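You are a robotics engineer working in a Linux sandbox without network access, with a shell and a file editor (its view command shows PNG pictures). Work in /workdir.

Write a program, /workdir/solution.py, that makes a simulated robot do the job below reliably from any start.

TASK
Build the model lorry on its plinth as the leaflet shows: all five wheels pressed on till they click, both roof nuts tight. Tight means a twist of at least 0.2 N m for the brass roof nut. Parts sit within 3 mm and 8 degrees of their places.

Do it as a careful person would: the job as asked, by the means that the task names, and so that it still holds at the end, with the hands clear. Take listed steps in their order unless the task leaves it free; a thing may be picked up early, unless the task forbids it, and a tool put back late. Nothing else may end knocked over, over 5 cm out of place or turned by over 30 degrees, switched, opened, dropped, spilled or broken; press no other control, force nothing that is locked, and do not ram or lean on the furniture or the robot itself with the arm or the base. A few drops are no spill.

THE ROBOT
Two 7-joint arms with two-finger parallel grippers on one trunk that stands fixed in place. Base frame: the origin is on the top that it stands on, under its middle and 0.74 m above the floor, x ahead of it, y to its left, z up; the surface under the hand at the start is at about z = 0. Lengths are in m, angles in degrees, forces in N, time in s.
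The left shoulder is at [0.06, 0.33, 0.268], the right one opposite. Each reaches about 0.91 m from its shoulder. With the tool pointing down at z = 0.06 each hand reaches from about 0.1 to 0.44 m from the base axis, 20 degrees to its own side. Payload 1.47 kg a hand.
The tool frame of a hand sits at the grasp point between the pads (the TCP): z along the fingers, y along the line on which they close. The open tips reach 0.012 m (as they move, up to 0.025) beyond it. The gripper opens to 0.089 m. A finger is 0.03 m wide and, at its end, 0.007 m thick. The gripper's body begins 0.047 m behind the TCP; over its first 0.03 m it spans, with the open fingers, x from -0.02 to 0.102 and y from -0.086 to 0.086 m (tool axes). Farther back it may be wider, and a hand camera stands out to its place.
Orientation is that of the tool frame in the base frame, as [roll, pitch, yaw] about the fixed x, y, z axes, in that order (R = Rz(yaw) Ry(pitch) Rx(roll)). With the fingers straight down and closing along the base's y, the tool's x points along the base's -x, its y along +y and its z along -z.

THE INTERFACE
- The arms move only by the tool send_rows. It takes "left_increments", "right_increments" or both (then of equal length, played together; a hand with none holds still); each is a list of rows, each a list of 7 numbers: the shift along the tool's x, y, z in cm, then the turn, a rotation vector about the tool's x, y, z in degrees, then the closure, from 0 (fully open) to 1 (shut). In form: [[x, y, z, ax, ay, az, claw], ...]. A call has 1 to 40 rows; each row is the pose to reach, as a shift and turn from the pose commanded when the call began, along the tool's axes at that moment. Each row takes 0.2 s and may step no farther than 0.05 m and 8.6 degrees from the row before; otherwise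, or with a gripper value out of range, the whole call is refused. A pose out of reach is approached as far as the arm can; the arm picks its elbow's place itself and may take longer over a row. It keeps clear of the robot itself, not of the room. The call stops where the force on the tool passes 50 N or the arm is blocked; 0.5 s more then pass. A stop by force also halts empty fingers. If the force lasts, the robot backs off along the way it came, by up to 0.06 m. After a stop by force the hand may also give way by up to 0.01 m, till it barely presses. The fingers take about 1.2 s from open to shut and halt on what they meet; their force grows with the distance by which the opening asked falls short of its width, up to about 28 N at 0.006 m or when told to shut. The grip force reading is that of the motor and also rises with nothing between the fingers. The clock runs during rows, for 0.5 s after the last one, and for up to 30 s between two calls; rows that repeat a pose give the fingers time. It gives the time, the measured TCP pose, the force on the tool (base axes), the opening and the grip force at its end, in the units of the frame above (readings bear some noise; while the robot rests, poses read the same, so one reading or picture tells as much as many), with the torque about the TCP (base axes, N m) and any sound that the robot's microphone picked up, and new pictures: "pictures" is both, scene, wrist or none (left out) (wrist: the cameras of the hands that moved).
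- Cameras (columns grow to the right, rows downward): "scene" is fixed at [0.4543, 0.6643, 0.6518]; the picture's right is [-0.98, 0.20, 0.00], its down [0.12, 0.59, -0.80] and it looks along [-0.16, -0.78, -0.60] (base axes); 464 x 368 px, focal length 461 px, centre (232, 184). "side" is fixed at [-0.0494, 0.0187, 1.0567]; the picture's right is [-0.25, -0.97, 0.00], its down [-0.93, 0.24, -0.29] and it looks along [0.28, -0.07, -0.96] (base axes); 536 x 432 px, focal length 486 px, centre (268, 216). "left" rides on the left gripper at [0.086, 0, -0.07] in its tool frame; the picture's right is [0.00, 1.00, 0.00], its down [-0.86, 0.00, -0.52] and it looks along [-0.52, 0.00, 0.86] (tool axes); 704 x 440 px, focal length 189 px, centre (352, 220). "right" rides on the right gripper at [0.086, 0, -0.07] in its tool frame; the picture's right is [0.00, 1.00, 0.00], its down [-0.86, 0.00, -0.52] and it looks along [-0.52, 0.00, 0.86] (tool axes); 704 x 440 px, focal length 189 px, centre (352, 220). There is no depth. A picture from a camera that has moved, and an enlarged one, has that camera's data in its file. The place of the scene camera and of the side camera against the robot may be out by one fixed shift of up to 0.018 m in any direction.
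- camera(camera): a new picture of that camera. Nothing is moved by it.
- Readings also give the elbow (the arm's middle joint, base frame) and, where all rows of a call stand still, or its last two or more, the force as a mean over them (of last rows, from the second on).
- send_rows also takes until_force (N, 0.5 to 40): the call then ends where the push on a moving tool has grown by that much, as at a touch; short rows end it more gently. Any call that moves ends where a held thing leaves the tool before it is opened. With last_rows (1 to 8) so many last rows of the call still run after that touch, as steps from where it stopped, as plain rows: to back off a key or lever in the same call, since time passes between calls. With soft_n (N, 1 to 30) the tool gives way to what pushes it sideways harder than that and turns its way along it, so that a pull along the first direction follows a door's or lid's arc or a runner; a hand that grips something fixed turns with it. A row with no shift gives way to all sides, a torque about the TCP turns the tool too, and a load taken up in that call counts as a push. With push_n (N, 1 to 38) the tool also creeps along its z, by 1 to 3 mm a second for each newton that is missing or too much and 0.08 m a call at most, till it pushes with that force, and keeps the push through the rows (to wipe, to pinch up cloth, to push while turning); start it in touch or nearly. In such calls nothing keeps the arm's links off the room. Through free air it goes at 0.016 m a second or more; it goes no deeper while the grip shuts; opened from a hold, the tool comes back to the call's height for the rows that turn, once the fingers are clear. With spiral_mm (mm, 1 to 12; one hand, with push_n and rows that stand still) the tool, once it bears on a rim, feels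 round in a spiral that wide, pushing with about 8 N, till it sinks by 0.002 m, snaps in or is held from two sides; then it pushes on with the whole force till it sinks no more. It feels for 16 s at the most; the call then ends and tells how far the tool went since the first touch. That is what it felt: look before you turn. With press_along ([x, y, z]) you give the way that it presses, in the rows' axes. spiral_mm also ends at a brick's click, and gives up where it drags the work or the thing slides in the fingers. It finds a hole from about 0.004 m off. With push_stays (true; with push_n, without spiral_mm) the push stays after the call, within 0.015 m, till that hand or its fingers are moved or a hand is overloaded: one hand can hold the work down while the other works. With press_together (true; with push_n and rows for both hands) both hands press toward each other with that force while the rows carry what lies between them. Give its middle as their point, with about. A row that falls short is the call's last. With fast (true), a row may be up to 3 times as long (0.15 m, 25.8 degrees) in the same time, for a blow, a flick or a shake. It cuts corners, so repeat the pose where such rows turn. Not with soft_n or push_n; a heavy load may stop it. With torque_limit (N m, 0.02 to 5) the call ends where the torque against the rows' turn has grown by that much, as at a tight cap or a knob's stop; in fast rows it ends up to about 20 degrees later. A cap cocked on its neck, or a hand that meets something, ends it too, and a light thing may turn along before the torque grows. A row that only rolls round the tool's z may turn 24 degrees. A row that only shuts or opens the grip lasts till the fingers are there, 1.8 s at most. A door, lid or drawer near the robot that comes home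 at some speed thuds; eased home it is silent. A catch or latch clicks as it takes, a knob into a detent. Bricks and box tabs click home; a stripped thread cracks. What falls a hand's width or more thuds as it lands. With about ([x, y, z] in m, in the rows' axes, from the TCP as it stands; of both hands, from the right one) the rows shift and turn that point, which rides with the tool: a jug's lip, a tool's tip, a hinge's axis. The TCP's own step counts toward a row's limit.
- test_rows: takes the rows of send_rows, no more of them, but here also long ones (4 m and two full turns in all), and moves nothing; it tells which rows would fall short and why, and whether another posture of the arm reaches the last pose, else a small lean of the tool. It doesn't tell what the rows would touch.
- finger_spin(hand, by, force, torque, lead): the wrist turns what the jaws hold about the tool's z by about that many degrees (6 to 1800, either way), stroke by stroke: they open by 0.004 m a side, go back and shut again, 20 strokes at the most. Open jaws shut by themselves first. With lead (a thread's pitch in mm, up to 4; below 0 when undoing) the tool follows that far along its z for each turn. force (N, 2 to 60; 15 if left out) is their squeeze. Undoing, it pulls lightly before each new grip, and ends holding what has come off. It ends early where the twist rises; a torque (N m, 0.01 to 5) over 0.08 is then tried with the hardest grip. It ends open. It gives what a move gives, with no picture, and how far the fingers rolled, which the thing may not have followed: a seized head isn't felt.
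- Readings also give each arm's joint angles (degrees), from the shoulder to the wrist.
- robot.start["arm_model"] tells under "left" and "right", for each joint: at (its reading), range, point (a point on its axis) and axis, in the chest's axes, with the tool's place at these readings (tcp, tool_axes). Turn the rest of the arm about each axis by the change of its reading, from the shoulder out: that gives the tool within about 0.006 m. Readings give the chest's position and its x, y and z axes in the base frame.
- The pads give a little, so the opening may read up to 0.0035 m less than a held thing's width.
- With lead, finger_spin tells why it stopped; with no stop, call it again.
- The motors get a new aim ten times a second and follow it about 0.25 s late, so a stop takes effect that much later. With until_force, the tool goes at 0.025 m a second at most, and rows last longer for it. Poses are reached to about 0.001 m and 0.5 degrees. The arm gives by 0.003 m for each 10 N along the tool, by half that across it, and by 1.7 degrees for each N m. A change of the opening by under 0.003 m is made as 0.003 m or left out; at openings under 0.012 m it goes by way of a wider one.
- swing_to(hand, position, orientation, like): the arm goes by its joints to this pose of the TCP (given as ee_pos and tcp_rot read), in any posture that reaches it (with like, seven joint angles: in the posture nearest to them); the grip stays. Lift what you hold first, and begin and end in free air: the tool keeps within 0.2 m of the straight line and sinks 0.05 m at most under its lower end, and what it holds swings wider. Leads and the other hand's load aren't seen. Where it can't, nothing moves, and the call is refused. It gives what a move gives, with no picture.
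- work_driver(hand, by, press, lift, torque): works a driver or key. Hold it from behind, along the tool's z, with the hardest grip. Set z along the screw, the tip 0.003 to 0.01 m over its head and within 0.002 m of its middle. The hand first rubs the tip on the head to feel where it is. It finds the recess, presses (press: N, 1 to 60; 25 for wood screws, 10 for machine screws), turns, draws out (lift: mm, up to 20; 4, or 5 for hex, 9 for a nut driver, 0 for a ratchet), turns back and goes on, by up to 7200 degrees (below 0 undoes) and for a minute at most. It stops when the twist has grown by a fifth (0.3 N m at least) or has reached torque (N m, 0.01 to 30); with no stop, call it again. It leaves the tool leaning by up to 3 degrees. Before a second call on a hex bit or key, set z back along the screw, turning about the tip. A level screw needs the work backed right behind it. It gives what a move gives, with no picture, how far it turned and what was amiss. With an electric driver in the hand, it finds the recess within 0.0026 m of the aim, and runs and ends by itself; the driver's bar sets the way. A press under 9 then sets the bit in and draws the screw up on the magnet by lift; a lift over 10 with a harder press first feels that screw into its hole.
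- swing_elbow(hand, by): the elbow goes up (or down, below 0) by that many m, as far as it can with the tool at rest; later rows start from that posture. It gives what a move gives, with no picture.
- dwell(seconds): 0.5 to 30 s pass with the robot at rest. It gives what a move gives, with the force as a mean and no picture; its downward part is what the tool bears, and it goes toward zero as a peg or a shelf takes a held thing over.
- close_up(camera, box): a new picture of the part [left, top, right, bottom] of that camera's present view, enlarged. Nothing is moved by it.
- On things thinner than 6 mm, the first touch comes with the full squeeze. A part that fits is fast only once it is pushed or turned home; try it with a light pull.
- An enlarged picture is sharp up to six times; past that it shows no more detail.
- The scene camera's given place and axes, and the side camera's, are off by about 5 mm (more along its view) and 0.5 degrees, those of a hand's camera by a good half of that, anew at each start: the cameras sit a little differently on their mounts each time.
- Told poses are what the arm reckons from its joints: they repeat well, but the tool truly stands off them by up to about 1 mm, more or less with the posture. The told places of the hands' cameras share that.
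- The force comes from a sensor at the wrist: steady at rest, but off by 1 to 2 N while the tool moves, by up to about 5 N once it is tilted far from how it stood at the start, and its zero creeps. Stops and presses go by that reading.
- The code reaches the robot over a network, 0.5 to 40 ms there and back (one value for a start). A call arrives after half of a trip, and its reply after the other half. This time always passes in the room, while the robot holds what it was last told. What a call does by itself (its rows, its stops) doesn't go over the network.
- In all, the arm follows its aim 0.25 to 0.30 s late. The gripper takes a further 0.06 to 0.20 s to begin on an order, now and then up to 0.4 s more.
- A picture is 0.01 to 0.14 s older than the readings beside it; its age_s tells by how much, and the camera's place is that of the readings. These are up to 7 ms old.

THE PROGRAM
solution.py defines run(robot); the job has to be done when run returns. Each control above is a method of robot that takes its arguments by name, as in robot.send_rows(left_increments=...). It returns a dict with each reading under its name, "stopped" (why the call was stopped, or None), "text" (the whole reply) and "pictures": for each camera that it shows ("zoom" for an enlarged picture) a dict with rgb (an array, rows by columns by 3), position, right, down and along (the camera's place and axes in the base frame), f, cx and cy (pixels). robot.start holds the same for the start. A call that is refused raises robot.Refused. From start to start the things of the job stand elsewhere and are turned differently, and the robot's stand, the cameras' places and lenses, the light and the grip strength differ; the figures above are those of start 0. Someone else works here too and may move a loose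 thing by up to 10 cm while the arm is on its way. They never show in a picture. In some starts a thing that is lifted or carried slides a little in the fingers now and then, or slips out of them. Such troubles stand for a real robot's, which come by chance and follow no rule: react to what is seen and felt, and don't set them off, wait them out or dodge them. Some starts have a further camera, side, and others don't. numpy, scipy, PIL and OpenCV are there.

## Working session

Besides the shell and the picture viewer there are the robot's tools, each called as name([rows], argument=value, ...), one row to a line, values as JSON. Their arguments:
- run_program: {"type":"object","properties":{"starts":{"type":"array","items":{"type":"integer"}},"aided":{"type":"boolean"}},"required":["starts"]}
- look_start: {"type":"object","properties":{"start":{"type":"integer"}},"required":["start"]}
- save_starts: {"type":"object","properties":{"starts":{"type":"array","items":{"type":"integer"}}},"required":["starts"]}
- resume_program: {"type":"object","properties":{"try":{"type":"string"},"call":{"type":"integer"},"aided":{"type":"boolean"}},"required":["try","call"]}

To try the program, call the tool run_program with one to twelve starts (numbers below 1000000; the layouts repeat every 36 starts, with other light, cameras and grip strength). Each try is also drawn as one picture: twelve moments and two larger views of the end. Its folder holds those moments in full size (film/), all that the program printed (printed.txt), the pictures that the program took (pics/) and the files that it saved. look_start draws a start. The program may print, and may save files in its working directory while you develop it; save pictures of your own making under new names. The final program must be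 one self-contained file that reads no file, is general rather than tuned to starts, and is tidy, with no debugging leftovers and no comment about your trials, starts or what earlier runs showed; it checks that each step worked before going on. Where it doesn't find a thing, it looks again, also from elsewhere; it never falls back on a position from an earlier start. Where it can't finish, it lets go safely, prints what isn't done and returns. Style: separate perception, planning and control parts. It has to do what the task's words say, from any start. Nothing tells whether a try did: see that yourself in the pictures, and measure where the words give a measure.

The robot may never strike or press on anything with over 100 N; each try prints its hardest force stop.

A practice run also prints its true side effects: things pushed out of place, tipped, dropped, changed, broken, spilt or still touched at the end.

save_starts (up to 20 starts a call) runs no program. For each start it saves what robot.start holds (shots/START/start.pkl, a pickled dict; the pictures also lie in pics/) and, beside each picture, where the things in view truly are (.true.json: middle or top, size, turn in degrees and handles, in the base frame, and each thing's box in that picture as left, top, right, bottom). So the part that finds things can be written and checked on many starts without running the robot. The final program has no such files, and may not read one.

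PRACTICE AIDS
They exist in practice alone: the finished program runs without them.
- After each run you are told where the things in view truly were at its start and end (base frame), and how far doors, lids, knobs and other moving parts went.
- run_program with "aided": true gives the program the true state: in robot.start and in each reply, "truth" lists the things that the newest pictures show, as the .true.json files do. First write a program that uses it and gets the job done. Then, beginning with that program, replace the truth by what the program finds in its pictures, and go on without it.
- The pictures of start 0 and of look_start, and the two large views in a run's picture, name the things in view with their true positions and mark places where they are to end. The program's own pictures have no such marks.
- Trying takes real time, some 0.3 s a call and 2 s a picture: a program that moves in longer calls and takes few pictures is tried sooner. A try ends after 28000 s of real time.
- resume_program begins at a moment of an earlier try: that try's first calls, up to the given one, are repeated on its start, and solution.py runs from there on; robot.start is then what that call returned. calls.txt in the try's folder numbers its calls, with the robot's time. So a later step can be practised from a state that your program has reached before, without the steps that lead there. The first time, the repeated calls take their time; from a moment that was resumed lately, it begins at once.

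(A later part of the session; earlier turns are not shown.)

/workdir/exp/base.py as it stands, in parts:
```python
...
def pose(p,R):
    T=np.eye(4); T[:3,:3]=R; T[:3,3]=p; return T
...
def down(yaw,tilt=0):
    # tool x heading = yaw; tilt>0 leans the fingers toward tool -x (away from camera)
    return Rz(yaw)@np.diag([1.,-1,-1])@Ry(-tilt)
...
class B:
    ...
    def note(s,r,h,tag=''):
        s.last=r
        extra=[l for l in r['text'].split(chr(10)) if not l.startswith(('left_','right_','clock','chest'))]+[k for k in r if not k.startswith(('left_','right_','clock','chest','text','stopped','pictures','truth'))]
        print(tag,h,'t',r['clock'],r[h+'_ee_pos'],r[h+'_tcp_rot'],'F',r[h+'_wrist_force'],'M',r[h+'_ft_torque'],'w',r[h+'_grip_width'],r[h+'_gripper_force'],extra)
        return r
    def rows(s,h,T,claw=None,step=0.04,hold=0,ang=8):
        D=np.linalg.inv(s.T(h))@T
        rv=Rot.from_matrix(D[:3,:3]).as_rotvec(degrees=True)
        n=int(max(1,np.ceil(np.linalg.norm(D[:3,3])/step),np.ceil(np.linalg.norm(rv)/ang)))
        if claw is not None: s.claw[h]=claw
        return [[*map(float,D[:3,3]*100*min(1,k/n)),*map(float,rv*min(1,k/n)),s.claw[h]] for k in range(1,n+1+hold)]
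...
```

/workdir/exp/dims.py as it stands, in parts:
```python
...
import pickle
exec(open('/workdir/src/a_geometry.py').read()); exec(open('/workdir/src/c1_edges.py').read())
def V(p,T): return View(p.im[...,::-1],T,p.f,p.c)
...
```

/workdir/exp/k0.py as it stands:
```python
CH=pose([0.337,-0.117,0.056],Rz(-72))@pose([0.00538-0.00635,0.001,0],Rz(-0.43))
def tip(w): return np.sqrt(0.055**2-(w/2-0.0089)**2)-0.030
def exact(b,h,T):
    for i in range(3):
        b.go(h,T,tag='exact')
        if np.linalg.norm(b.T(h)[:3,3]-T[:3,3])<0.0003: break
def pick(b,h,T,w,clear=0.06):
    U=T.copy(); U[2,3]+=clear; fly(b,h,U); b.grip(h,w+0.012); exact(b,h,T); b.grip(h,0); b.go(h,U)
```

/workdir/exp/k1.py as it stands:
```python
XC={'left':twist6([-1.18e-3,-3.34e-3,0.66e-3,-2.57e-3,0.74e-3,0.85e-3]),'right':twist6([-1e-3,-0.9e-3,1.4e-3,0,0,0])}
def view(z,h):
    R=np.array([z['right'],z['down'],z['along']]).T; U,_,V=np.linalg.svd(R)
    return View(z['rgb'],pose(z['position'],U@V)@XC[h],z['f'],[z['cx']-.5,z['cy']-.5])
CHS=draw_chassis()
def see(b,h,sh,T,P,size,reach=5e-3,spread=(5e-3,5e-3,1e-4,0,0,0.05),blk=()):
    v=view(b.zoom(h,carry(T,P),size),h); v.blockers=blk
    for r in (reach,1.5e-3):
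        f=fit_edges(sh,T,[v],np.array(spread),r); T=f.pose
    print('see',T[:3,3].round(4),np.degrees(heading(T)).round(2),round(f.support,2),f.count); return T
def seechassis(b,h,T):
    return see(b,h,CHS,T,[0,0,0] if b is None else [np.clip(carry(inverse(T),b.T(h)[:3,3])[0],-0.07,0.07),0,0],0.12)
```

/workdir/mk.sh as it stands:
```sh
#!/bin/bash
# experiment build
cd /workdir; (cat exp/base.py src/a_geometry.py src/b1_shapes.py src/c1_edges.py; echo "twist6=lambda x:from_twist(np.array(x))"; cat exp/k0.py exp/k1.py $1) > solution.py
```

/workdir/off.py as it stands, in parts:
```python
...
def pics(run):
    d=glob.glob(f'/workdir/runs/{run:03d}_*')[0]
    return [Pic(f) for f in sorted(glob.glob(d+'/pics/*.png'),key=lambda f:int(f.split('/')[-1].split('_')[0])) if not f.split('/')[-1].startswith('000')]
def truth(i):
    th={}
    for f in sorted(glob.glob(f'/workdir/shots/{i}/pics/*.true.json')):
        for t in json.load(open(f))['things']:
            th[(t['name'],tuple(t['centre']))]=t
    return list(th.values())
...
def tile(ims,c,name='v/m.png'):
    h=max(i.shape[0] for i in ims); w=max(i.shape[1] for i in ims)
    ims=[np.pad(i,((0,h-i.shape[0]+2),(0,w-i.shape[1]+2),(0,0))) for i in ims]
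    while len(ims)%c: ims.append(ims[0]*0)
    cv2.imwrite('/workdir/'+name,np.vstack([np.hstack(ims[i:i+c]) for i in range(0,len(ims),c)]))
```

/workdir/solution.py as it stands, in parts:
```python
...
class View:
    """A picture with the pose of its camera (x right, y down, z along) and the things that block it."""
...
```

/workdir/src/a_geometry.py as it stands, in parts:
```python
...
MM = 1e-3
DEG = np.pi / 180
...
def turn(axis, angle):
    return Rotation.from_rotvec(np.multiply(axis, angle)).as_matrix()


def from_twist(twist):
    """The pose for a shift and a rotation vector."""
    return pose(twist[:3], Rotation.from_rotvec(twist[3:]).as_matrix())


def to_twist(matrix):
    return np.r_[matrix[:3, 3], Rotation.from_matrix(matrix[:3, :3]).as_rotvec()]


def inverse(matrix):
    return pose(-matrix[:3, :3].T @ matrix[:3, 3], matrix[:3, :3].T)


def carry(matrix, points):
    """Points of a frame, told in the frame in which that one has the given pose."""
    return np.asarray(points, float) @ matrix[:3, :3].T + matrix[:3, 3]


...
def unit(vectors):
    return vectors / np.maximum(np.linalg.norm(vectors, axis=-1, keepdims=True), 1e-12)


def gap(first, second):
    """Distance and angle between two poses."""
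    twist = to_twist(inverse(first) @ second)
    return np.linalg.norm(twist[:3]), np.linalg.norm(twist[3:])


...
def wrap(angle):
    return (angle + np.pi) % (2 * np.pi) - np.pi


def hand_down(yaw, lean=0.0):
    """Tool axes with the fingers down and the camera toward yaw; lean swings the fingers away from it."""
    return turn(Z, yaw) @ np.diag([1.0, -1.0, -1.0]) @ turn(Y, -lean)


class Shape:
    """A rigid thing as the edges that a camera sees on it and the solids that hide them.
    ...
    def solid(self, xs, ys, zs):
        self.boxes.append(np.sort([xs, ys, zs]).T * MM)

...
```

resume_program(try="009_start0", call=45)

```text
start 0: the program ran to its end; ended at 60 s after 6 calls; force stops 0; side effects: none; picture: runs/010_start0/film.png
truly, at the start (base frame, m): lorry chassis middle [0.337, -0.117, 0.067], turned -72.0 degrees; small clockwork unit middle [0.314, 0.139, 0.019], turned -55.0 degrees; teal bonnet middle [0.391, 0.124, 0.016], turned 150.0 degrees; brass radiator middle [0.444, 0.222, 0.021], turned 47.0 degrees; red cab seat middle [0.261, 0.249, 0.02], turned 74.0 degrees; cream cab roof middle [0.573, -0.429, 0.005], turned 75.0 degrees; wooden load bed middle [0.443, -0.483, 0.025], turned -22.0 degrees; teal sideboard middle [0.284, -0.322, 0.024], turned -97.0 degrees; teal sideboard middle [0.32, -0.326, 0.024], turned -97.0 degrees; cream tailboard middle [0.356, -0.331, 0.024], turned -97.0 degrees; lorry wheel middle [0.136, 0.125, 0.026], turned -95.0 degrees; lorry wheel middle [0.13, 0.049, 0.026], turned -95.0 degrees; lorry wheel middle [0.182, 0.121, 0.026], turned -95.0 degrees; lorry wheel middle [0.175, 0.045, 0.026], turned -95.0 degrees; steering wheel middle [0.151, -0.14, 0.005], turned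 17.0 degrees; brass roof nut middle [0.274, -0.514, 0.007], turned -177.0 degrees
truly, at the end (base frame, m): lorry chassis middle [0.341, -0.117, 0.067], turned -74.0 degrees; small clockwork unit middle [0.314, 0.139, 0.019], turned -55.0 degrees; teal bonnet middle [0.391, 0.124, 0.016], turned 150.0 degrees; brass radiator middle [0.444, 0.222, 0.021], turned 47.0 degrees; red cab seat middle [0.261, 0.249, 0.02], turned 74.0 degrees; cream cab roof middle [0.573, -0.429, 0.005], turned 75.0 degrees; wooden load bed middle [0.443, -0.483, 0.025], turned -22.0 degrees; teal sideboard middle [0.284, -0.322, 0.024], turned -97.0 degrees; teal sideboard middle [0.32, -0.326, 0.024], turned -97.0 degrees; cream tailboard middle [0.356, -0.331, 0.024], turned -97.0 degrees; lorry wheel middle [0.136, 0.125, 0.026], turned -95.0 degrees; lorry wheel middle [0.13, 0.05, 0.026], turned -95.0 degrees; lorry wheel middle [0.182, 0.122, 0.026], turned -95.0 degrees; lorry wheel middle [0.278, -0.049, 0.045], turned -74.0 degrees; steering wheel middle [0.151, -0.14, 0.005], turned 17.0 degrees; brass roof nut middle [0.274, -0.514, 0.007], turned -177.0 degrees
2.97 times; it has an f, cx and cy of its own
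grip left t 53.6 [0.2912, -0.0447, 0.0733] [165.5, -0.1, 106.2] F [3.0, 2.2, 4.7] M [0.02, 0.12, 0.09] w 0.0536 27.4 ["left joints allow a turn about the tool's z of: [0.0, -360.0]", "left joints allow a turn about the tool's z of"]
clock: 53.6
left_ee_pos: [0.2912, -0.0447, 0.0733]
left_tcp_rot: [165.5, -0.1, 106.2]
left_wrist_force: [3.0, 2.2, 4.7]
left_mean force: [2.18, 1.5, 3.24]
left_ft_torque: [0.02, 0.12, 0.09]
left_grip_ ... .0887
right_gripper_force: 0.1
right_joint angles: [-77.4, -22.7, 50.9, 121.3, 18.1, 74.2, 146.2]
right_elbow: [0.0821, -0.2401, 0.5509]
left joints allow a turn about the tool's z of: [0.0, -360.0]
chest position: [0.0, 0.0001, 0.2681]
chest axes: [[1.0, 0.0, 0.0], [0.0, 1.0, 0.0], [0.0, 0.0, 1.0]]
still left t 54.8 [0.2911, -0.0447, 0.0733] [165.5, -0.1, 106.2] F [2.9, 2.2, 4.8] M [0.03, 0.13, 0.09] w 0.0536 27.8 ["left joints allow a turn about the tool's z of: [0.0, -360.0]", "left joints allow a turn about the tool's z of"]
grip left t 56.6 [0.2912, -0.0446, 0.0734] [165.4, 0.2, 106.2] F [-0.1, -0.2, 0.3] M [0.03, 0.0, 0.0] w 0.0661 0.1 ["left joints allow a turn about the tool's z of: [0.0, -360.0]", "left joints allow a turn about the tool's z of"]
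grip left t 58.7 [0.2916, -0.0446, 0.0737] [165.9, -0.1, 106.3] F [0.9, 0.4, 1.1] M [-0.17, 0.16, 0.01] w 0.0524 26.7 ["left joints allow a turn about the tool's z of: [0.0, -360.0]", 'heard: snap', "left joints allow a turn about the tool's z of", 'heard']
grip left t 60.1 [0.291, -0.0445, 0.0729] [165.5, 0.1, 106.3] F [0.0, -0.1, 0.0] M [0.01, 0.0, 0.0] w 0.0661 0.0 ["left joints allow a turn about the tool's z of: [0.0, -360.0]", "left joints allow a turn about the tool's z of"]
```

```bash
cd /workdir
cat > exp/top.py <<'EOF'
import sys,pickle; sys.path.insert(0,'/workdir')
from off import *
def top(i,cams,s=260):
    xs=np.arange(1.0,-0.25,-1/s); ys=np.arange(0.85,-1.05,-1/s)
    P=np.stack(np.broadcast_arrays(xs[:,None],ys[None,:],0*xs[:,None]),-1)
    out=np.zeros(P.shape[:2]+(3,),np.uint8); best=np.full(P.shape[:2],9.)
    st=pickle.load(open(f'/workdir/shots/{i}/start.pkl','rb'))
    for c in cams:
        p=st['pictures'][c]; R=np.array([p['right'],p['down'],p['along']]).T
        q=(P-p['position'])@R; uv=(np.array([p['cx'],p['cy']])-.5+p['f']*q[...,:2]/np.maximum(q[...,2:],1e-3)).astype(np.float32)
        im=cv2.remap(p['rgb'][...,::-1].copy(),uv[...,0],uv[...,1],cv2.INTER_LINEAR)
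        ok=(q[...,2]>0)&(uv[...,0]>0)&(uv[...,1]>0)&(uv[...,0]<p['rgb'].shape[1]-1)&(uv[...,1]<p['rgb'].shape[0]-1)
        d=np.linalg.norm(P-p['position'],axis=-1); m=ok&(d<best); out[m]=im[m]; best[m]=d[m]
    px=lambda x,y:(int((0.85-y)*s),int((1.0-x)*s))
    for t in truth(i): cv2.circle(out,px(*t['centre'][:2]),3,(0,0,255) if 'chassis' not in t['name'] else (255,0,255),-1)
    for x,y in((0,0),(.06,.33),(.06,-.33)): cv2.circle(out,px(x,y),int(.06*s),(255,255,0),1)
    cv2.putText(out,str(i),(5,20),0,0.7,(0,255,255),2)
    return out
if __name__=='__main__':
    a,n=int(sys.argv[1]),int(sys.argv[2]); tile([top(i,sys.argv[3].split(',')) for i in range(a,a+n)],3)
EOF
python exp/top.py 0 12 left,right
```

```text
(no output)
```

View /workdir/v/m.png

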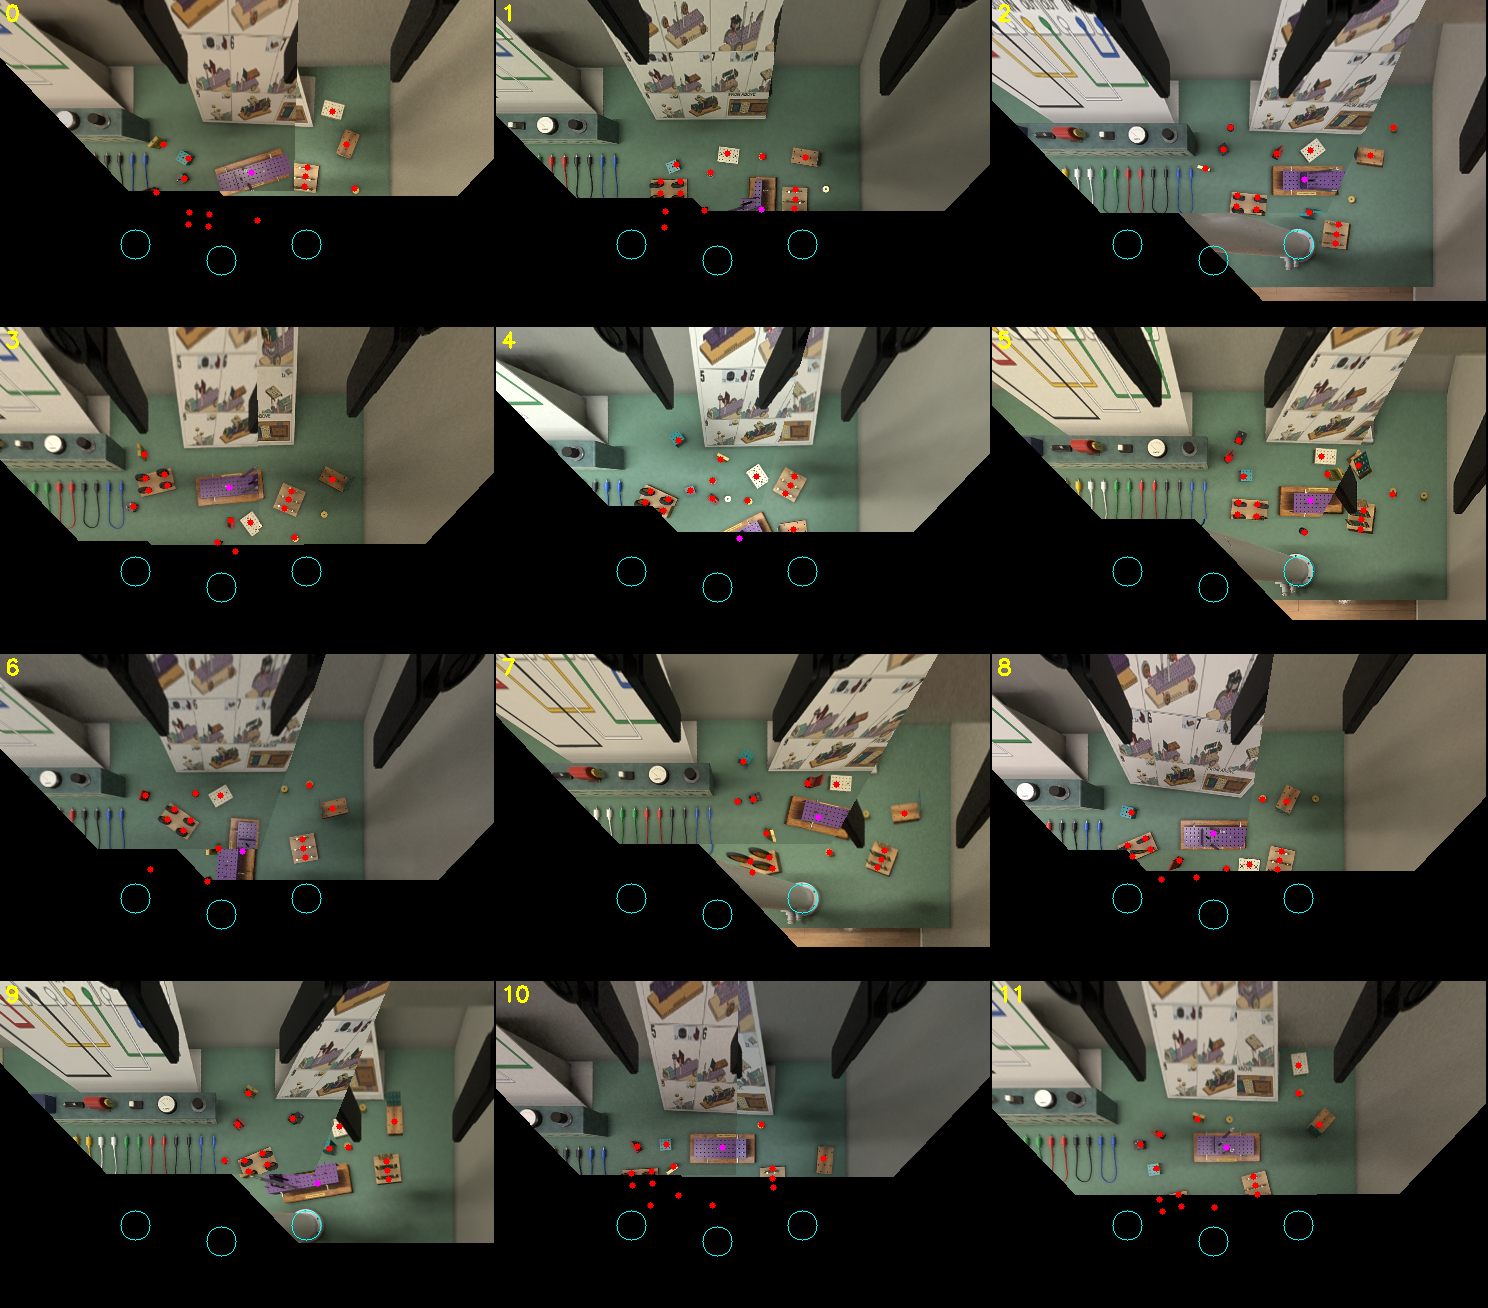

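```bash
cd /workdir && python - <<'EOF'
import pickle,numpy as np
np.set_printoptions(precision=4,suppress=True,linewidth=160)
s=pickle.load(open('shots/0/start.pkl','rb'))
print([k for k in s])
m=s['arm_model']['left']
for k in m: print(k,np.array(m[k]) if k!='note' else m[k])
for i in range(36):
    s=pickle.load(open(f'shots/{i}/start.pkl','rb'))
    print(i,s['left_ee_pos'],s['left_tcp_rot'][2],s['right_ee_pos'],s['right_tcp_rot'][2],np.round(s['right_joint angles']).astype(int),s['pictures']['left']['f'],s['pictures']['right']['f'])
EOF
cat > exp/e7.py <<'EOF'
def run(robot):
    b=B(robot); h='right'
    base=np.array([0.06,-0.33,0])
    def P(r,az,z,yaw,tilt=0): return pose(base+[r*np.cos(az*DEG),r*np.sin(az*DEG),z],down(yaw,tilt))
    def tst(T):
        D=to_twist(inverse(b.T(h))@T); r=robot.test_rows(**{h+'_increments':[[*map(float,D[:3]*100),*map(float,D[3:]/DEG),0]]}); return r
    r=tst(P(0.05,0,0.2,180)); print(r)
    r=tst(P(0.3,20,0.2,180)); print(r)
    log=[]
    seq=[(0.35,0,0.3,180),(0.35,0,0.3,90),(0.35,0,0.3,0),(0.3,40,0.25,0),(0.45,60,0.2,0),(0.3,60,0.2,90),(0.2,30,0.2,90),(0.15,30,0.2,90),(0.15,30,0.1,90),(0.12,30,0.1,90),(0.2,30,0.2,90),(0.35,0,0.3,0),(0.35,0,0.3,-90),(0.35,0,0.3,-140),(0.35,0,0.3,-160),(0.35,0,0.3,-90),(0.35,0,0.3,0),(0.35,0,0.3,0,30),(0.35,0,0.3,90,30),(0.35,0,0.3,90,0),(0.35,0,0.3,0)]
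    for s in seq:
        T=P(*s); rows=b.rows(h,T,None,0.04,0)
        r=robot.send_rows(**{h+'_increments':rows}); b.last=r
        print(s,np.round(r[h+'_joint angles']).astype(int),np.round(np.array(gap(b.T(h),T))*[1000,57],1),r['stopped'],r['clock'])
EOF
./mk.sh exp/e7.py
```

```text
['stopped', 'text', 'clock', 'left_ee_pos', 'left_tcp_rot', 'left_wrist_force', 'left_ft_torque', 'left_grip_width', 'left_gripper_force', 'left_joint angles', 'left_elbow', 'right_ee_pos', 'right_tcp_rot', 'right_wrist_force', 'right_ft_torque', 'right_grip_width', 'right_gripper_force', 'right_joint angles', 'right_elbow', 'chest position', 'chest axes', 'pictures', 'arm_model']
at [  40.     16.42    5.24   91.56   -1.56   72.1  -134.48]
range [[-175.  175.]
 [-116.  118.]
 [-175.  175.]
 [  -3.  181.]
 [-175.  175.]
 [ -95.  178.]
 [-175.  175.]]
point [[ 0.06    0.33    0.    ]
 [ 0.06    0.33    0.    ]
 [ 0.1234  0.2768  0.2811]
 [ 0.1588  0.2409  0.2663]
 [ 0.4054 -0.0071  0.2348]
 [ 0.4054 -0.0071  0.2348]
 [ 0.4586 -0.0613  0.1377]]
axis [[ 0.      0.     -1.    ]
 [ 0.6428  0.7661  0.    ]
 [-0.2165  0.1817 -0.9592]
 [ 0.7072  0.7065 -0.0258]
 [-0.6669  0.6788  0.3074]
 [ 0.7133  0.7008  0.    ]
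 [ 0.      0.      1.    ]]
slides [False False False False False False False]
tcp [ 0.4586 -0.0613 -0.012 ]
tool_axes [[-1.     -0.0002  0.    ]
 [-0.0002  1.      0.    ]
 [ 0.      0.     -1.    ]]
0 [0.4588, -0.0609, 0.2558] -180.0 [0.4489, -0.4573, 0.2824] -180.0 [-77 -23  51 121  18  74 146] 188.9 188.9
1 [0.4628, 0.0147, 0.3439] 180.0 [0.3949, -0.413, 0.2922] -180.0 [-58 -33  35 131  19  78 148] 188.9 188.9
2 [0.3893, -0.0428, 0.2991] 180.0 [0.0687, -0.7305, 0.3541] -180.0 [-85 -15  -4 112  -1  83  92] 188.9 188.9
3 [0.3818, 0.0902, 0.2885] -179.8 [0.3862, -0.2546, 0.3428] -179.8 [  40  -30  -20  124  -10   84 -157] 188.9 188.9
4 [0.5052, 0.0125, 0.2485] -179.7 [0.4181, -0.2995, 0.2882] 180.0 [  37  -26  -27  129  -12   75 -164] 188.9 188.9
5 [0.4625, -0.0054, 0.2738] 180.0 [0.0686, -0.7301, 0.2666] -180.0 [-88 -15  -1 126   0  69  91] 188.9 188.9
6 [0.463, -0.0018, 0.3045] -179.9 [0.3344, -0.3875, 0.2808] 180.0 [-67 -54  37 140  29  88 136] 188.9 188.9
7 [0.4618, -0.03, 0.2493] 180.0 [0.0684, -0.7305, 0.2599] -180.0 [-88 -14  -1 127   0  68  92] 188.9 188.9
8 [0.4449, 0.1273, 0.2674] -180.0 [0.3866, -0.2553, 0.3342] -180.0 [  15  -28   -2  126   -1   82 -166] 188.9 188.9
9 [0.4626, -0.0149, 0.286] 180.0 [0.1862, -0.7098, 0.2555] -180.0 [-71 -14  -1 127   0  67 109] 188.9 188.9
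10 [0.4462, 0.1243, 0.2495] -180.0 [0.44, -0.2702, 0.2487] -180.0 [  19  -17   -9  131   -3   66 -168] 188.9 188.9
11 [0.386, 0.0656, 0.2938] -180.0 [0.3862, -0.255, 0.291] -179.9 [  35  -30  -17  133   -9   76 -158] 188.9 188.9
12 [0.3885, 0.0451, 0.3122] -180.0 [0.4742, -0.395, 0.2709] -180.0 [-67 -19  51 121  15  71 158] 188.9 188.9
13 [0.4578, 0.0714, 0.261] -179.9 [0.3694, -0.2786, 0.319] -180.0 [  30  -34  -16  131   -9   82 -161] 188.9 188.9
14 [0.4621, -0.0251, 0.3478] -180.0 [0.3493, -0.5192, 0.3563] -180.0 [-58 -27  18 120   8  86 138] 188.9 188.9
15 [0.4296, 0.1712, 0.2776] 180.0 [0.4014, -0.2304, 0.3178] -180.0 [  20  -24   -3  126   -1   79 -162] 188.9 188.9
16 [0.3768, 0.1091, 0.3403] -179.8 [0.4295, -0.1747, 0.26] 179.8 [  71  -20  -43  126  -15   69 -144] 188.9 188.9
17 [0.3823, 0.0819, 0.3176] 180.0 [0.4865, -0.4474, 0.3542] -179.9 [-59  -9  40 104   6  83 160] 188.9 188.9
18 [0.3873, 0.0575, 0.3394] -179.9 [0.4314, -0.3143, 0.294] -179.9 [-58 -34  47 126  25  80 159] 188.9 188.9
19 [0.4553, 0.0826, 0.258] -179.9 [0.3911, -0.2473, 0.2773] -179.9 [  41  -29  -22  134  -11   74 -155] 188.9 188.9
20 [0.4624, -0.0183, 0.2544] -179.9 [0.3751, -0.4087, 0.3399] 180.0 [-94 -58  46 123  38 102 124] 188.9 188.9
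21 [0.3904, 0.0364, 0.3219] 180.0 [0.4227, -0.3432, 0.2774] -179.8 [-92 -66  56 126  50 100 131] 188.9 188.9
22 [0.3692, 0.1284, 0.3137] 180.0 [0.4078, -0.2906, 0.256] -180.0 [-53 -39  48 134  29  76 160] 188.9 188.9
23 [0.3896, -0.036, 0.317] 179.9 [0.0686, -0.7303, 0.3001] 180.0 [-88 -15  -1 121   0  74  91] 188.9 188.9
24 [0.3905, 0.0346, 0.3121] 179.9 [0.3631, -0.2869, 0.3222] 180.0 [-50 -48  38 130  27  91 158] 188.9 188.9
25 [0.5019, 0.282, 0.2515] 180.0 [0.4279, -0.1766, 0.2965] -180.0 [  36  -16  -12  122   -3   74 -154] 188.9 188.9
26 [0.3801, 0.0951, 0.3036] -179.9 [0.3438, -0.1884, 0.3503] -180.0 [  19  -31    5  126    3   86 -156] 188.9 188.9
27 [0.4631, -0.0168, 0.2473] -179.6 [0.0679, -0.7304, 0.3558] 179.9 [-87 -15  -2 111   0  84  92] 188.9 188.9
28 [0.457, 0.0741, 0.2511] -179.9 [0.4003, -0.2313, 0.3266] -180.0 [  47  -27  -24  124  -11   81 -153] 188.9 188.9
29 [0.3863, 0.0645, 0.2885] 180.0 [0.4127, -0.21, 0.2604] 179.7 [  53  -23  -30  131  -12   70 -150] 188.9 188.9
30 [0.3904, 0.0323, 0.3234] -180.0 [0.367, -0.2824, 0.3444] 179.9 [  31  -34  -16  127   -9   86 -161] 188.9 188.9
31 [0.377, 0.1067, 0.3243] -179.9 [0.4407, -0.3016, 0.2598] -179.9 [  47  -24  -38  130  -15   70 -163] 188.9 188.9
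32 [0.3866, 0.0629, 0.3342] 180.0 [0.385, -0.2567, 0.2959] 180.0 [  35  -30  -18  132   -9   77 -158] 188.9 188.9
33 [0.4615, -0.0367, 0.226] -180.0 [0.3558, -0.5252, 0.343] -180.0 [-58 -26  19 121   8  83 138] 188.9 188.9
34 [0.461, 0.0433, 0.2594] -179.9 [0.3614, -0.2892, 0.3327] -179.9 [-52 -49  38 129  28  93 156] 188.9 188.9
35 [0.3871, 0.0619, 0.2911] -179.9 [0.4175, -0.3327, 0.2903] -180.0 [-58 -36  45 128  25  80 156] 188.9 188.9
```

run_program(starts=[0])

```text
start 0: the program ran to its end; ended at 33 s after 23 calls; force stops 0; side effects: none; picture: runs/011_start0/film.png
truly, at the start (base frame, m): lorry chassis middle [0.337, -0.117, 0.067], turned -72.0 degrees; small clockwork unit middle [0.314, 0.139, 0.019], turned -55.0 degrees; teal bonnet middle [0.391, 0.124, 0.016], turned 150.0 degrees; brass radiator middle [0.444, 0.222, 0.021], turned 47.0 degrees; red cab seat middle [0.261, 0.249, 0.02], turned 74.0 degrees; cream cab roof middle [0.573, -0.429, 0.005], turned 75.0 degrees; wooden load bed middle [0.443, -0.483, 0.025], turned -22.0 degrees; teal sideboard middle [0.284, -0.322, 0.024], turned -97.0 degrees; teal sideboard middle [0.32, -0.326, 0.024], turned -97.0 degrees; cream tailboard middle [0.356, -0.331, 0.024], turned -97.0 degrees; lorry wheel middle [0.136, 0.125, 0.026], turned -95.0 degrees; lorry wheel middle [0.13, 0.049, 0.026], turned -95.0 degrees; lorry wheel middle [0.182, 0.121, 0.026], turned -95.0 degrees; lorry wheel middle [0.175, 0.045, 0.026], turned -95.0 degrees; steering wheel middle [0.151, -0.14, 0.005], turned 17.0 degrees; brass roof nut middle [0.274, -0.514, 0.007], turned -177.0 degrees
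truly, at the end (base frame, m): lorry chassis middle [0.337, -0.117, 0.067], turned -72.0 degrees; small clockwork unit middle [0.314, 0.139, 0.019], turned -55.0 degrees; teal bonnet middle [0.391, 0.124, 0.016], turned 150.0 degrees; brass radiator middle [0.444, 0.222, 0.021], turned 47.0 degrees; red cab seat middle [0.261, 0.249, 0.02], turned 74.0 degrees; cream cab roof middle [0.573, -0.429, 0.005], turned 75.0 degrees; wooden load bed middle [0.443, -0.483, 0.025], turned -22.0 degrees; teal sideboard middle [0.284, -0.322, 0.024], turned -97.0 degrees; teal sideboard middle [0.32, -0.326, 0.024], turned -97.0 degrees; cream tailboard middle [0.356, -0.331, 0.024], turned -97.0 degrees; lorry wheel middle [0.136, 0.125, 0.026], turned -95.0 degrees; lorry wheel middle [0.13, 0.049, 0.026], turned -95.0 degrees; lorry wheel middle [0.182, 0.121, 0.026], turned -95.0 degrees; lorry wheel middle [0.175, 0.045, 0.026], turned -95.0 degrees; steering wheel middle [0.151, -0.14, 0.005], turned 17.0 degrees; brass roof nut middle [0.274, -0.514, 0.007], turned -177.0 degrees
{'stopped': None, 'text': "right hand would fall short: row 1 (row 1: the arm would meet the robot's body; short by 0.115 m and 0.0 degrees; no clear posture reaches the last pose from here)", 'right hand would fall short': "row 1 (row 1: the arm would meet the robot's body; short by 0.115 m and 0.0 degrees; no clear posture reaches the last pose from here)", 'pictures': {}}
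{'stopped': None, 'text': 'every row is in reach', 'every row is in reach': '', 'pictures': {}}
(0.35, 0, 0.3, 180) [-63 -41  46 128  28  84 152] [0.4 0.2] None 1.5
(0.35, 0, 0.3, 90) [-116  -93   42  120   63  132  175] [ 1.  28.9] None 3.8
(0.35, 0, 0.3, 0) [-116  -93   42  120   63  132  175] [  0.8 118.4] None 4.6
(0.3, 40, 0.25, 0) [-116  -93   42  120   63  132  175] [232.4 118.4] None 5.4
(0.45, 60, 0.2, 0) [-116  -93   42  120   63  132  175] [421.  118.4] None 6.2
(0.3, 60, 0.2, 90) [-116  -93   42  120   63  133  175] [341.9  28.9] None 7.0
(0.2, 30, 0.2, 90) [-116  -93   42  120   63  133  175] [225.5  28.9] None 7.7
(0.15, 30, 0.2, 90) [-116  -94   42  121   63  133  175] [250.8  28.9] None 8.5
(0.15, 30, 0.1, 90) [-116  -94   42  121   63  133  175] [304.2  28.9] None 9.3
(0.12, 30, 0.1, 90) [-116  -94   42  121   63  133  175] [320.3  28.9] None 10.1
(0.2, 30, 0.2, 90) [-116  -94   42  121   63  133  175] [223.9  28.9] None 10.8
(0.35, 0, 0.3, 0) [-116  -94   42  121   63  133  175] [  2.6 118.4] None 11.6
(0.35, 0, 0.3, -90) [-93 -70  51 124  50 107  40] [0.7 0.4] None 16.0
(0.35, 0, 0.3, -140) [-101  -79   49  123   56  116   84] [0.7 0.4] None 17.9
(0.35, 0, 0.3, -160) [-104  -82   48  122   57  119  102] [0.6 0.3] None 19.1
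(0.35, 0, 0.3, -90) [-93 -69  52 124  50 107  40] [0.5 0.3] None 21.5
(0.35, 0, 0.3, 0) [-76 -51  51 126  37  91 -37] [0.7 0.2] None 24.6
(0.35, 0, 0.3, 0, 30) [-102  -36   81  102   22  112  -29] [0.5 0.2] None 26.0
(0.35, 0, 0.3, 90, 30) [-48 -40  52 130   0  75 -93] [0.6 0.1] None 29.0
(0.35, 0, 0.3, 90, 0) [ -43  -32   34  129   18   79 -107] [0.5 0.3] None 30.3
(0.35, 0, 0.3, 0) [-65 -43  47 128  30  85 -29] [0.6 0.3] None 33.3
```

```bash
cd /workdir
cat > src/d1_kinematics.py <<'EOF'


# ======================================================================================
# Planning
# ======================================================================================

class Kinematics:
    """An arm's chain of joints, for whole arrays of postures at once."""

    UPRIGHT = np.array([0, -10, 0, 115, 0, 75, 0]) * DEG

    def __init__(self, start, side):
        model = start["arm_model"][side]
        chest = np.array(start["chest position"])
        self.zero = np.array(model["at"]) * DEG
        self.limits = np.array(model["range"]).T * DEG
        self.points = np.array(model["point"]) + chest
        self.axes = unit(np.array(model["axis"]))
        self.tool = pose(np.array(model["tcp"]) + chest, straighten(np.transpose(model["tool_axes"])))
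        self.shoulder = self.points[0]

    def forward(self, postures):
        """The tool's poses, and the points and axes of the joints."""
        frames = np.tile(np.eye(4), (len(postures), 1, 1))
        points, axes = [], []
        for point, axis, angles in zip(self.points, self.axes, (postures - self.zero).T):
            points.append(frames[:, :3, :3] @ point + frames[:, :3, 3])
            axes.append(frames[:, :3, :3] @ axis)
            links = np.tile(np.eye(4), (len(postures), 1, 1))
            links[:, :3, :3] = turn(axis, angles[:, None])
            links[:, :3, 3] = point - links[:, :3, :3] @ point
            frames = frames @ links
        return frames @ self.tool, np.stack(points, 1), np.stack(axes, 1)

    def solve(self, tools, swivel=0.0):
        """Postures for tool poses with the elbow up (or swivelled), and how far each keeps from the joints' limits."""
        tools = np.asarray(tools)
        postures = np.tile(self.UPRIGHT, (len(tools), 1))
        seeds = self.forward(postures)[0]
        have, want = (where[:, :2, 3] - self.shoulder[:2] for where in (seeds, tools))
        sweep = wrap(np.arctan2(want[:, 1], want[:, 0]) - np.arctan2(have[:, 1], have[:, 0]))
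        postures[:, 0], postures[:, 2] = sweep * self.axes[0, 2], swivel
        seeds, _, axes = self.forward(postures)
        roll = Rotation.from_matrix(tools[:, :3, :3] @ seeds[:, :3, :3].transpose(0, 2, 1)).as_rotvec()
        postures[:, 6] = (roll * axes[:, 6]).sum(1)
        free = [0, 1, 3, 4, 5, 6]
        for _ in range(25):
            reached, points, axes = self.forward(postures)
            turns = Rotation.from_matrix(tools[:, :3, :3] @ reached[:, :3, :3].transpose(0, 2, 1)).as_rotvec()
            misses = np.c_[tools[:, :3, 3] - reached[:, :3, 3], turns]
            slopes = np.concatenate([np.cross(axes, reached[:, None, :3, 3] - points), axes], 2)[:, free]
            steps = np.linalg.solve(slopes @ slopes.transpose(0, 2, 1) + 1e-5 * np.eye(6), slopes @ misses[..., None])
            postures[:, free] += steps[..., 0] / np.maximum(1, np.abs(steps).max(1) / 0.35)
        postures[:, 6] = wrap(postures[:, 6])
        room = np.minimum(postures - self.limits[0], self.limits[1] - postures).min(1)
        return postures, np.where(np.abs(misses).max(1) < 1e-4, room, -np.inf)
EOF
cat > src/e1_control.py <<'EOF'


# ======================================================================================
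# Control
# ======================================================================================

class Setback(Exception):
    """Something went wrong that a fresh attempt may mend."""


class Arm:
    """One arm with its gripper and its camera."""

    def __init__(self, robot, side):
        self.robot = robot
        self.side = side
        self.chain = Kinematics(robot.start, side)
        self.reading = robot.start
        self.aim = self.tool
        self.claw = 0.0
        self.mount = np.eye(4)
        self.heard = ""

    @property
    def tool(self):
        axes = Rotation.from_euler("xyz", self.reading[self.side + "_tcp_rot"], degrees=True).as_matrix()
        return pose(self.reading[self.side + "_ee_pos"], axes)

    @property
    def posture(self):
        return np.array(self.reading[self.side + "_joint angles"]) * DEG

    @property
    def opening(self):
        return self.reading[self.side + "_grip_width"]

    @property
    def force(self):
        return np.array(self.reading[self.side + "_wrist_force"])

    @property
    def torque(self):
        return np.array(self.reading[self.side + "_ft_torque"])

    def _note(self, reply, aim):
        """Keep a reply, and the pose from which the robot will count the next rows."""
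        self.reading = reply
        self.heard += str(reply.get("heard", ""))
        self.aim = self.tool if aim is None or reply["stopped"] or gap(aim, self.tool)[0] > 12 * MM else aim
        return reply["stopped"]

    def _send(self, twists, aim, **options):
        rows = [[*map(float, twist[:3] * 100), *map(float, twist[3:] / DEG), self.claw] for twist in twists]
        return self._note(self.robot.send_rows(**{self.side + "_increments": rows}, **options), aim)

    def move(self, target, stride=30 * MM, **options):
        """Go straight to a pose. Tells why the robot stopped on the way, if it did."""
        twist = to_twist(inverse(self.aim) @ target)
        count = int(np.ceil(max(np.linalg.norm(twist[:3]) / stride, np.linalg.norm(twist[3:]) / (8 * DEG), 1)))
        return self._send(np.linspace(0, 1, min(count, 39) + 1)[1:, None] * twist, target, **options)

    def swing(self, posture):
        target = self.chain.forward(posture[None])[0][0]
        angles = Rotation.from_matrix(target[:3, :3]).as_euler("xyz", degrees=True)
        reply = self.robot.swing_to(hand=self.side, position=target[:3, 3].tolist(), orientation=angles.tolist(),
                                    like=(posture / DEG).tolist())
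        return self._note(reply, target)

    def grip(self, opening):
        self.claw = float(np.clip(1 - opening / FULL_OPENING, 0, 1))
        self._send(np.zeros((2, 6)), self.aim)

    def _view(self, picture):
        axes = straighten(np.transpose([picture["right"], picture["down"], picture["along"]]))
        camera = pose(picture["position"], axes) @ self.mount
        return View(picture["rgb"], camera, picture["f"], (picture["cx"] - 0.5, picture["cy"] - 0.5),
                    [(draw_hand(self.opening), self.tool, -1.5 * MM)])

    def look(self):
        return self._view(self.robot.camera(camera=self.side)["pictures"][self.side])

    def look_at(self, points):
        """An enlarged picture that takes in the points."""
        whole = self.robot.start["pictures"][self.side]
        size = np.array(whole["rgb"].shape[1::-1])
        local = carry(inverse(self.tool @ CAMERA), points)
        pixels = (whole["cx"], whole["cy"]) + whole["f"] * local[:, :2] / np.maximum(local[:, 2:], 0.01)
        low, high = np.clip([pixels.min(0), pixels.max(0)], 0, size)
        half = size / 2 * np.clip(((high - low) / size).max(), 1 / 6, 1)
        middle = np.clip((low + high) / 2, half, size - half)
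        box = np.rint(np.r_[middle - half, middle + half]).astype(int).tolist()
        return self._view(self.robot.close_up(camera=self.side, box=box)["pictures"]["zoom"])
EOF
cat > src/b2_robot.py <<'EOF'


# ======================================================================================
# The robot's build
# ======================================================================================

FULL_OPENING = 88.7 * MM
CAMERA = pose((0.086, 0, -0.07), turn(Y, -31.2 * DEG) @ turn(Z, 90 * DEG))


def tip_reach(opening):
    """How far the fingertips stand beyond the TCP: they swing on links."""
    return np.sqrt(0.055**2 - (opening / 2 - 0.0089) ** 2) - 0.030


def draw_hand(opening):
    half, tip = opening / 2 / MM, tip_reach(opening) / MM
    shape = Shape()
    for side in (-1, 1):
        shape.solid((-15, 15), (side * half, side * (half + 7)), (tip - 38, tip))
        shape.solid((-8, 8), (side * half, side * (half + 13)), (tip - 40, tip - 8))
        shape.solid((-13.5, 13.5), (side * half, side * (half + 19)), (tip - 52, tip - 38))
        shape.solid((-9, 9), (0, side * (54 + 0.72 * half)), (-90, tip - 62))
        shape.solid((-9, 9), (side * half, side * (half + 40)), (tip - 66, tip - 46))
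    shape.solid((-22, 30), (-52, 52), (-150, -47))
    shape.solid((-55, 38), (-38, 38), (-200, -78))
    return shape
EOF
python - <<'EOF'
import re
s=open('/workdir/src/a_geometry.py').read()
s=s.replace('''def from_twist(twist):''','''def straighten(matrix):
    """The rotation nearest to a matrix of rounded figures."""
    left, _, right = np.linalg.svd(matrix)
    return left @ right


def from_twist(twist):''')
open('/workdir/src/a_geometry.py','w').write(s)
EOF
cat > mk.sh <<'EOF'
#!/bin/bash
# build: src/*.py in order; with an argument, that experiment file is appended (it may redefine run)
cd /workdir; (cat src/*.py; [ -n "$1" ] && cat exp/dev.py $@) > solution.py; python -c "import solution"
EOF
cat > exp/dev.py <<'EOF'


import pickle, time
np.set_printoptions(precision=4, suppress=True, linewidth=170)
EOF
cat > exp/s1.py <<'EOF'
def run(robot):
    arms={s:Arm(robot,s) for s in ('left','right')}
    def to(a,T):
        q,room=a.chain.solve([T]); t=a.reading['clock']
        try: st=a.swing(q[0])
        except robot.Refused as e: print('refused',e); return
        print(a.side,np.round(q[0]/DEG),np.abs(a.posture-q[0]).max().round(3),np.round(gap(a.tool,T),4),st,a.reading['clock'])
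    def park(a): to(a,pose(a.chain.shoulder*[1,1,0]+[0.22,0,0.52],hand_down(np.sign(a.chain.shoulder[1])*-90*DEG)))
    park(arms['left'])
    for s,xy in (('right',(0.30,-0.33)),('left',(0.30,0.08))):
        a=arms[s]
        for yaw in (90,-90):
            to(a,pose([*xy,0.36],hand_down(yaw*DEG)))
            a.look()
            d=-np.sign(yaw)
            for x in (0.13,0.45):
                a.look_at(np.array([[x-0.17,xy[1]+d*0.02,0],[x+0.17,xy[1]+d*0.02,0],[x,xy[1]-d*0.15,0]]))
        park(a)
EOF
./mk.sh exp/s1.py && python - <<'EOF'
import sys; sys.path.insert(0,'/workdir')
from solution import *
print(CAMERA)
s=pickle.load(open('/workdir/shots/0/start.pkl','rb')); p=s['pictures']['left']; print({k:v for k,v in p.items() if k!='rgb'})
k=Kinematics(s,'right'); T=[pose([0.3,-0.33,z],hand_down(y*DEG,l*DEG)) for z in(0.02,.36,.55) for y in (0,90,170) for l in (0,30)]
t=time.time(); q,r=k.solve(T); print(time.time()-t); print(np.round(q/DEG),np.round(r/DEG))
EOF
```

```text
[[ 0.     -0.8554 -0.518   0.086 ]
 [ 1.      0.      0.      0.    ]
 [ 0.     -0.518   0.8554 -0.07  ]
 [ 0.      0.      0.      1.    ]]
{'position': array([ 0.3728, -0.0601,  0.3262]), 'right': array([-0.    ,  1.    ,  0.0005]), 'down': array([ 0.8558, -0.0002,  0.5173]), 'along': array([ 0.5173,  0.0004, -0.8558]), 'f': 188.9, 'cx': 352.0, 'cy': 220.0, 'age_s': 0.035}
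0.022830963134765625
[[  -0.  -14.    0.  175.    0.   19.   -0.]
 [  -0.    7.    0.  149.   -0.   54.   -0.]
 [  -0.  -14.    0.  175.    0.   19.  -90.]
 [  18.   -5.    0.  166.  -48.   40.  -29.]
 [  -0.  -14.    0.  175.    0.   19. -170.]
 [ -21.  -30.    0.  200.  -35.  -17. -155.]
 [  -0.  -46.    0.  133.   -0.   93.   -0.]
 [  -0.  -20.    0.  114.   -0.  115.   -0.]
 [  -0.  -46.    0.  133.   -0.   93.  -90.]
 [  29.  -40.    0.  132.  -27.  102.  -64.]
 [  -0.  -46.    0.  133.   -0.   93. -170.]
 [   8.  -74.    0.  154.  -10.   72. -161.]
 [  -0.  -27.    0.   86.   -0.  121.   -0.]
 [  -0.   -2.    0.   62.   -0.  150.   -0.]
 [  -0.  -27.    0.   86.   -0.  121.  -90.]
 [  33.  -25.    0.   90.  -32.  128.  -75.]
 [  -0.  -27.    0.   86.   -0.  121. -170.]
 [  10.  -53.    0.  112.  -10.   92. -163.]] [  6.  32.   6.  15.   5. -inf  48.  63.  48.  49.   5.  14.  57.  28.  57.  50.   5.  12.]
```

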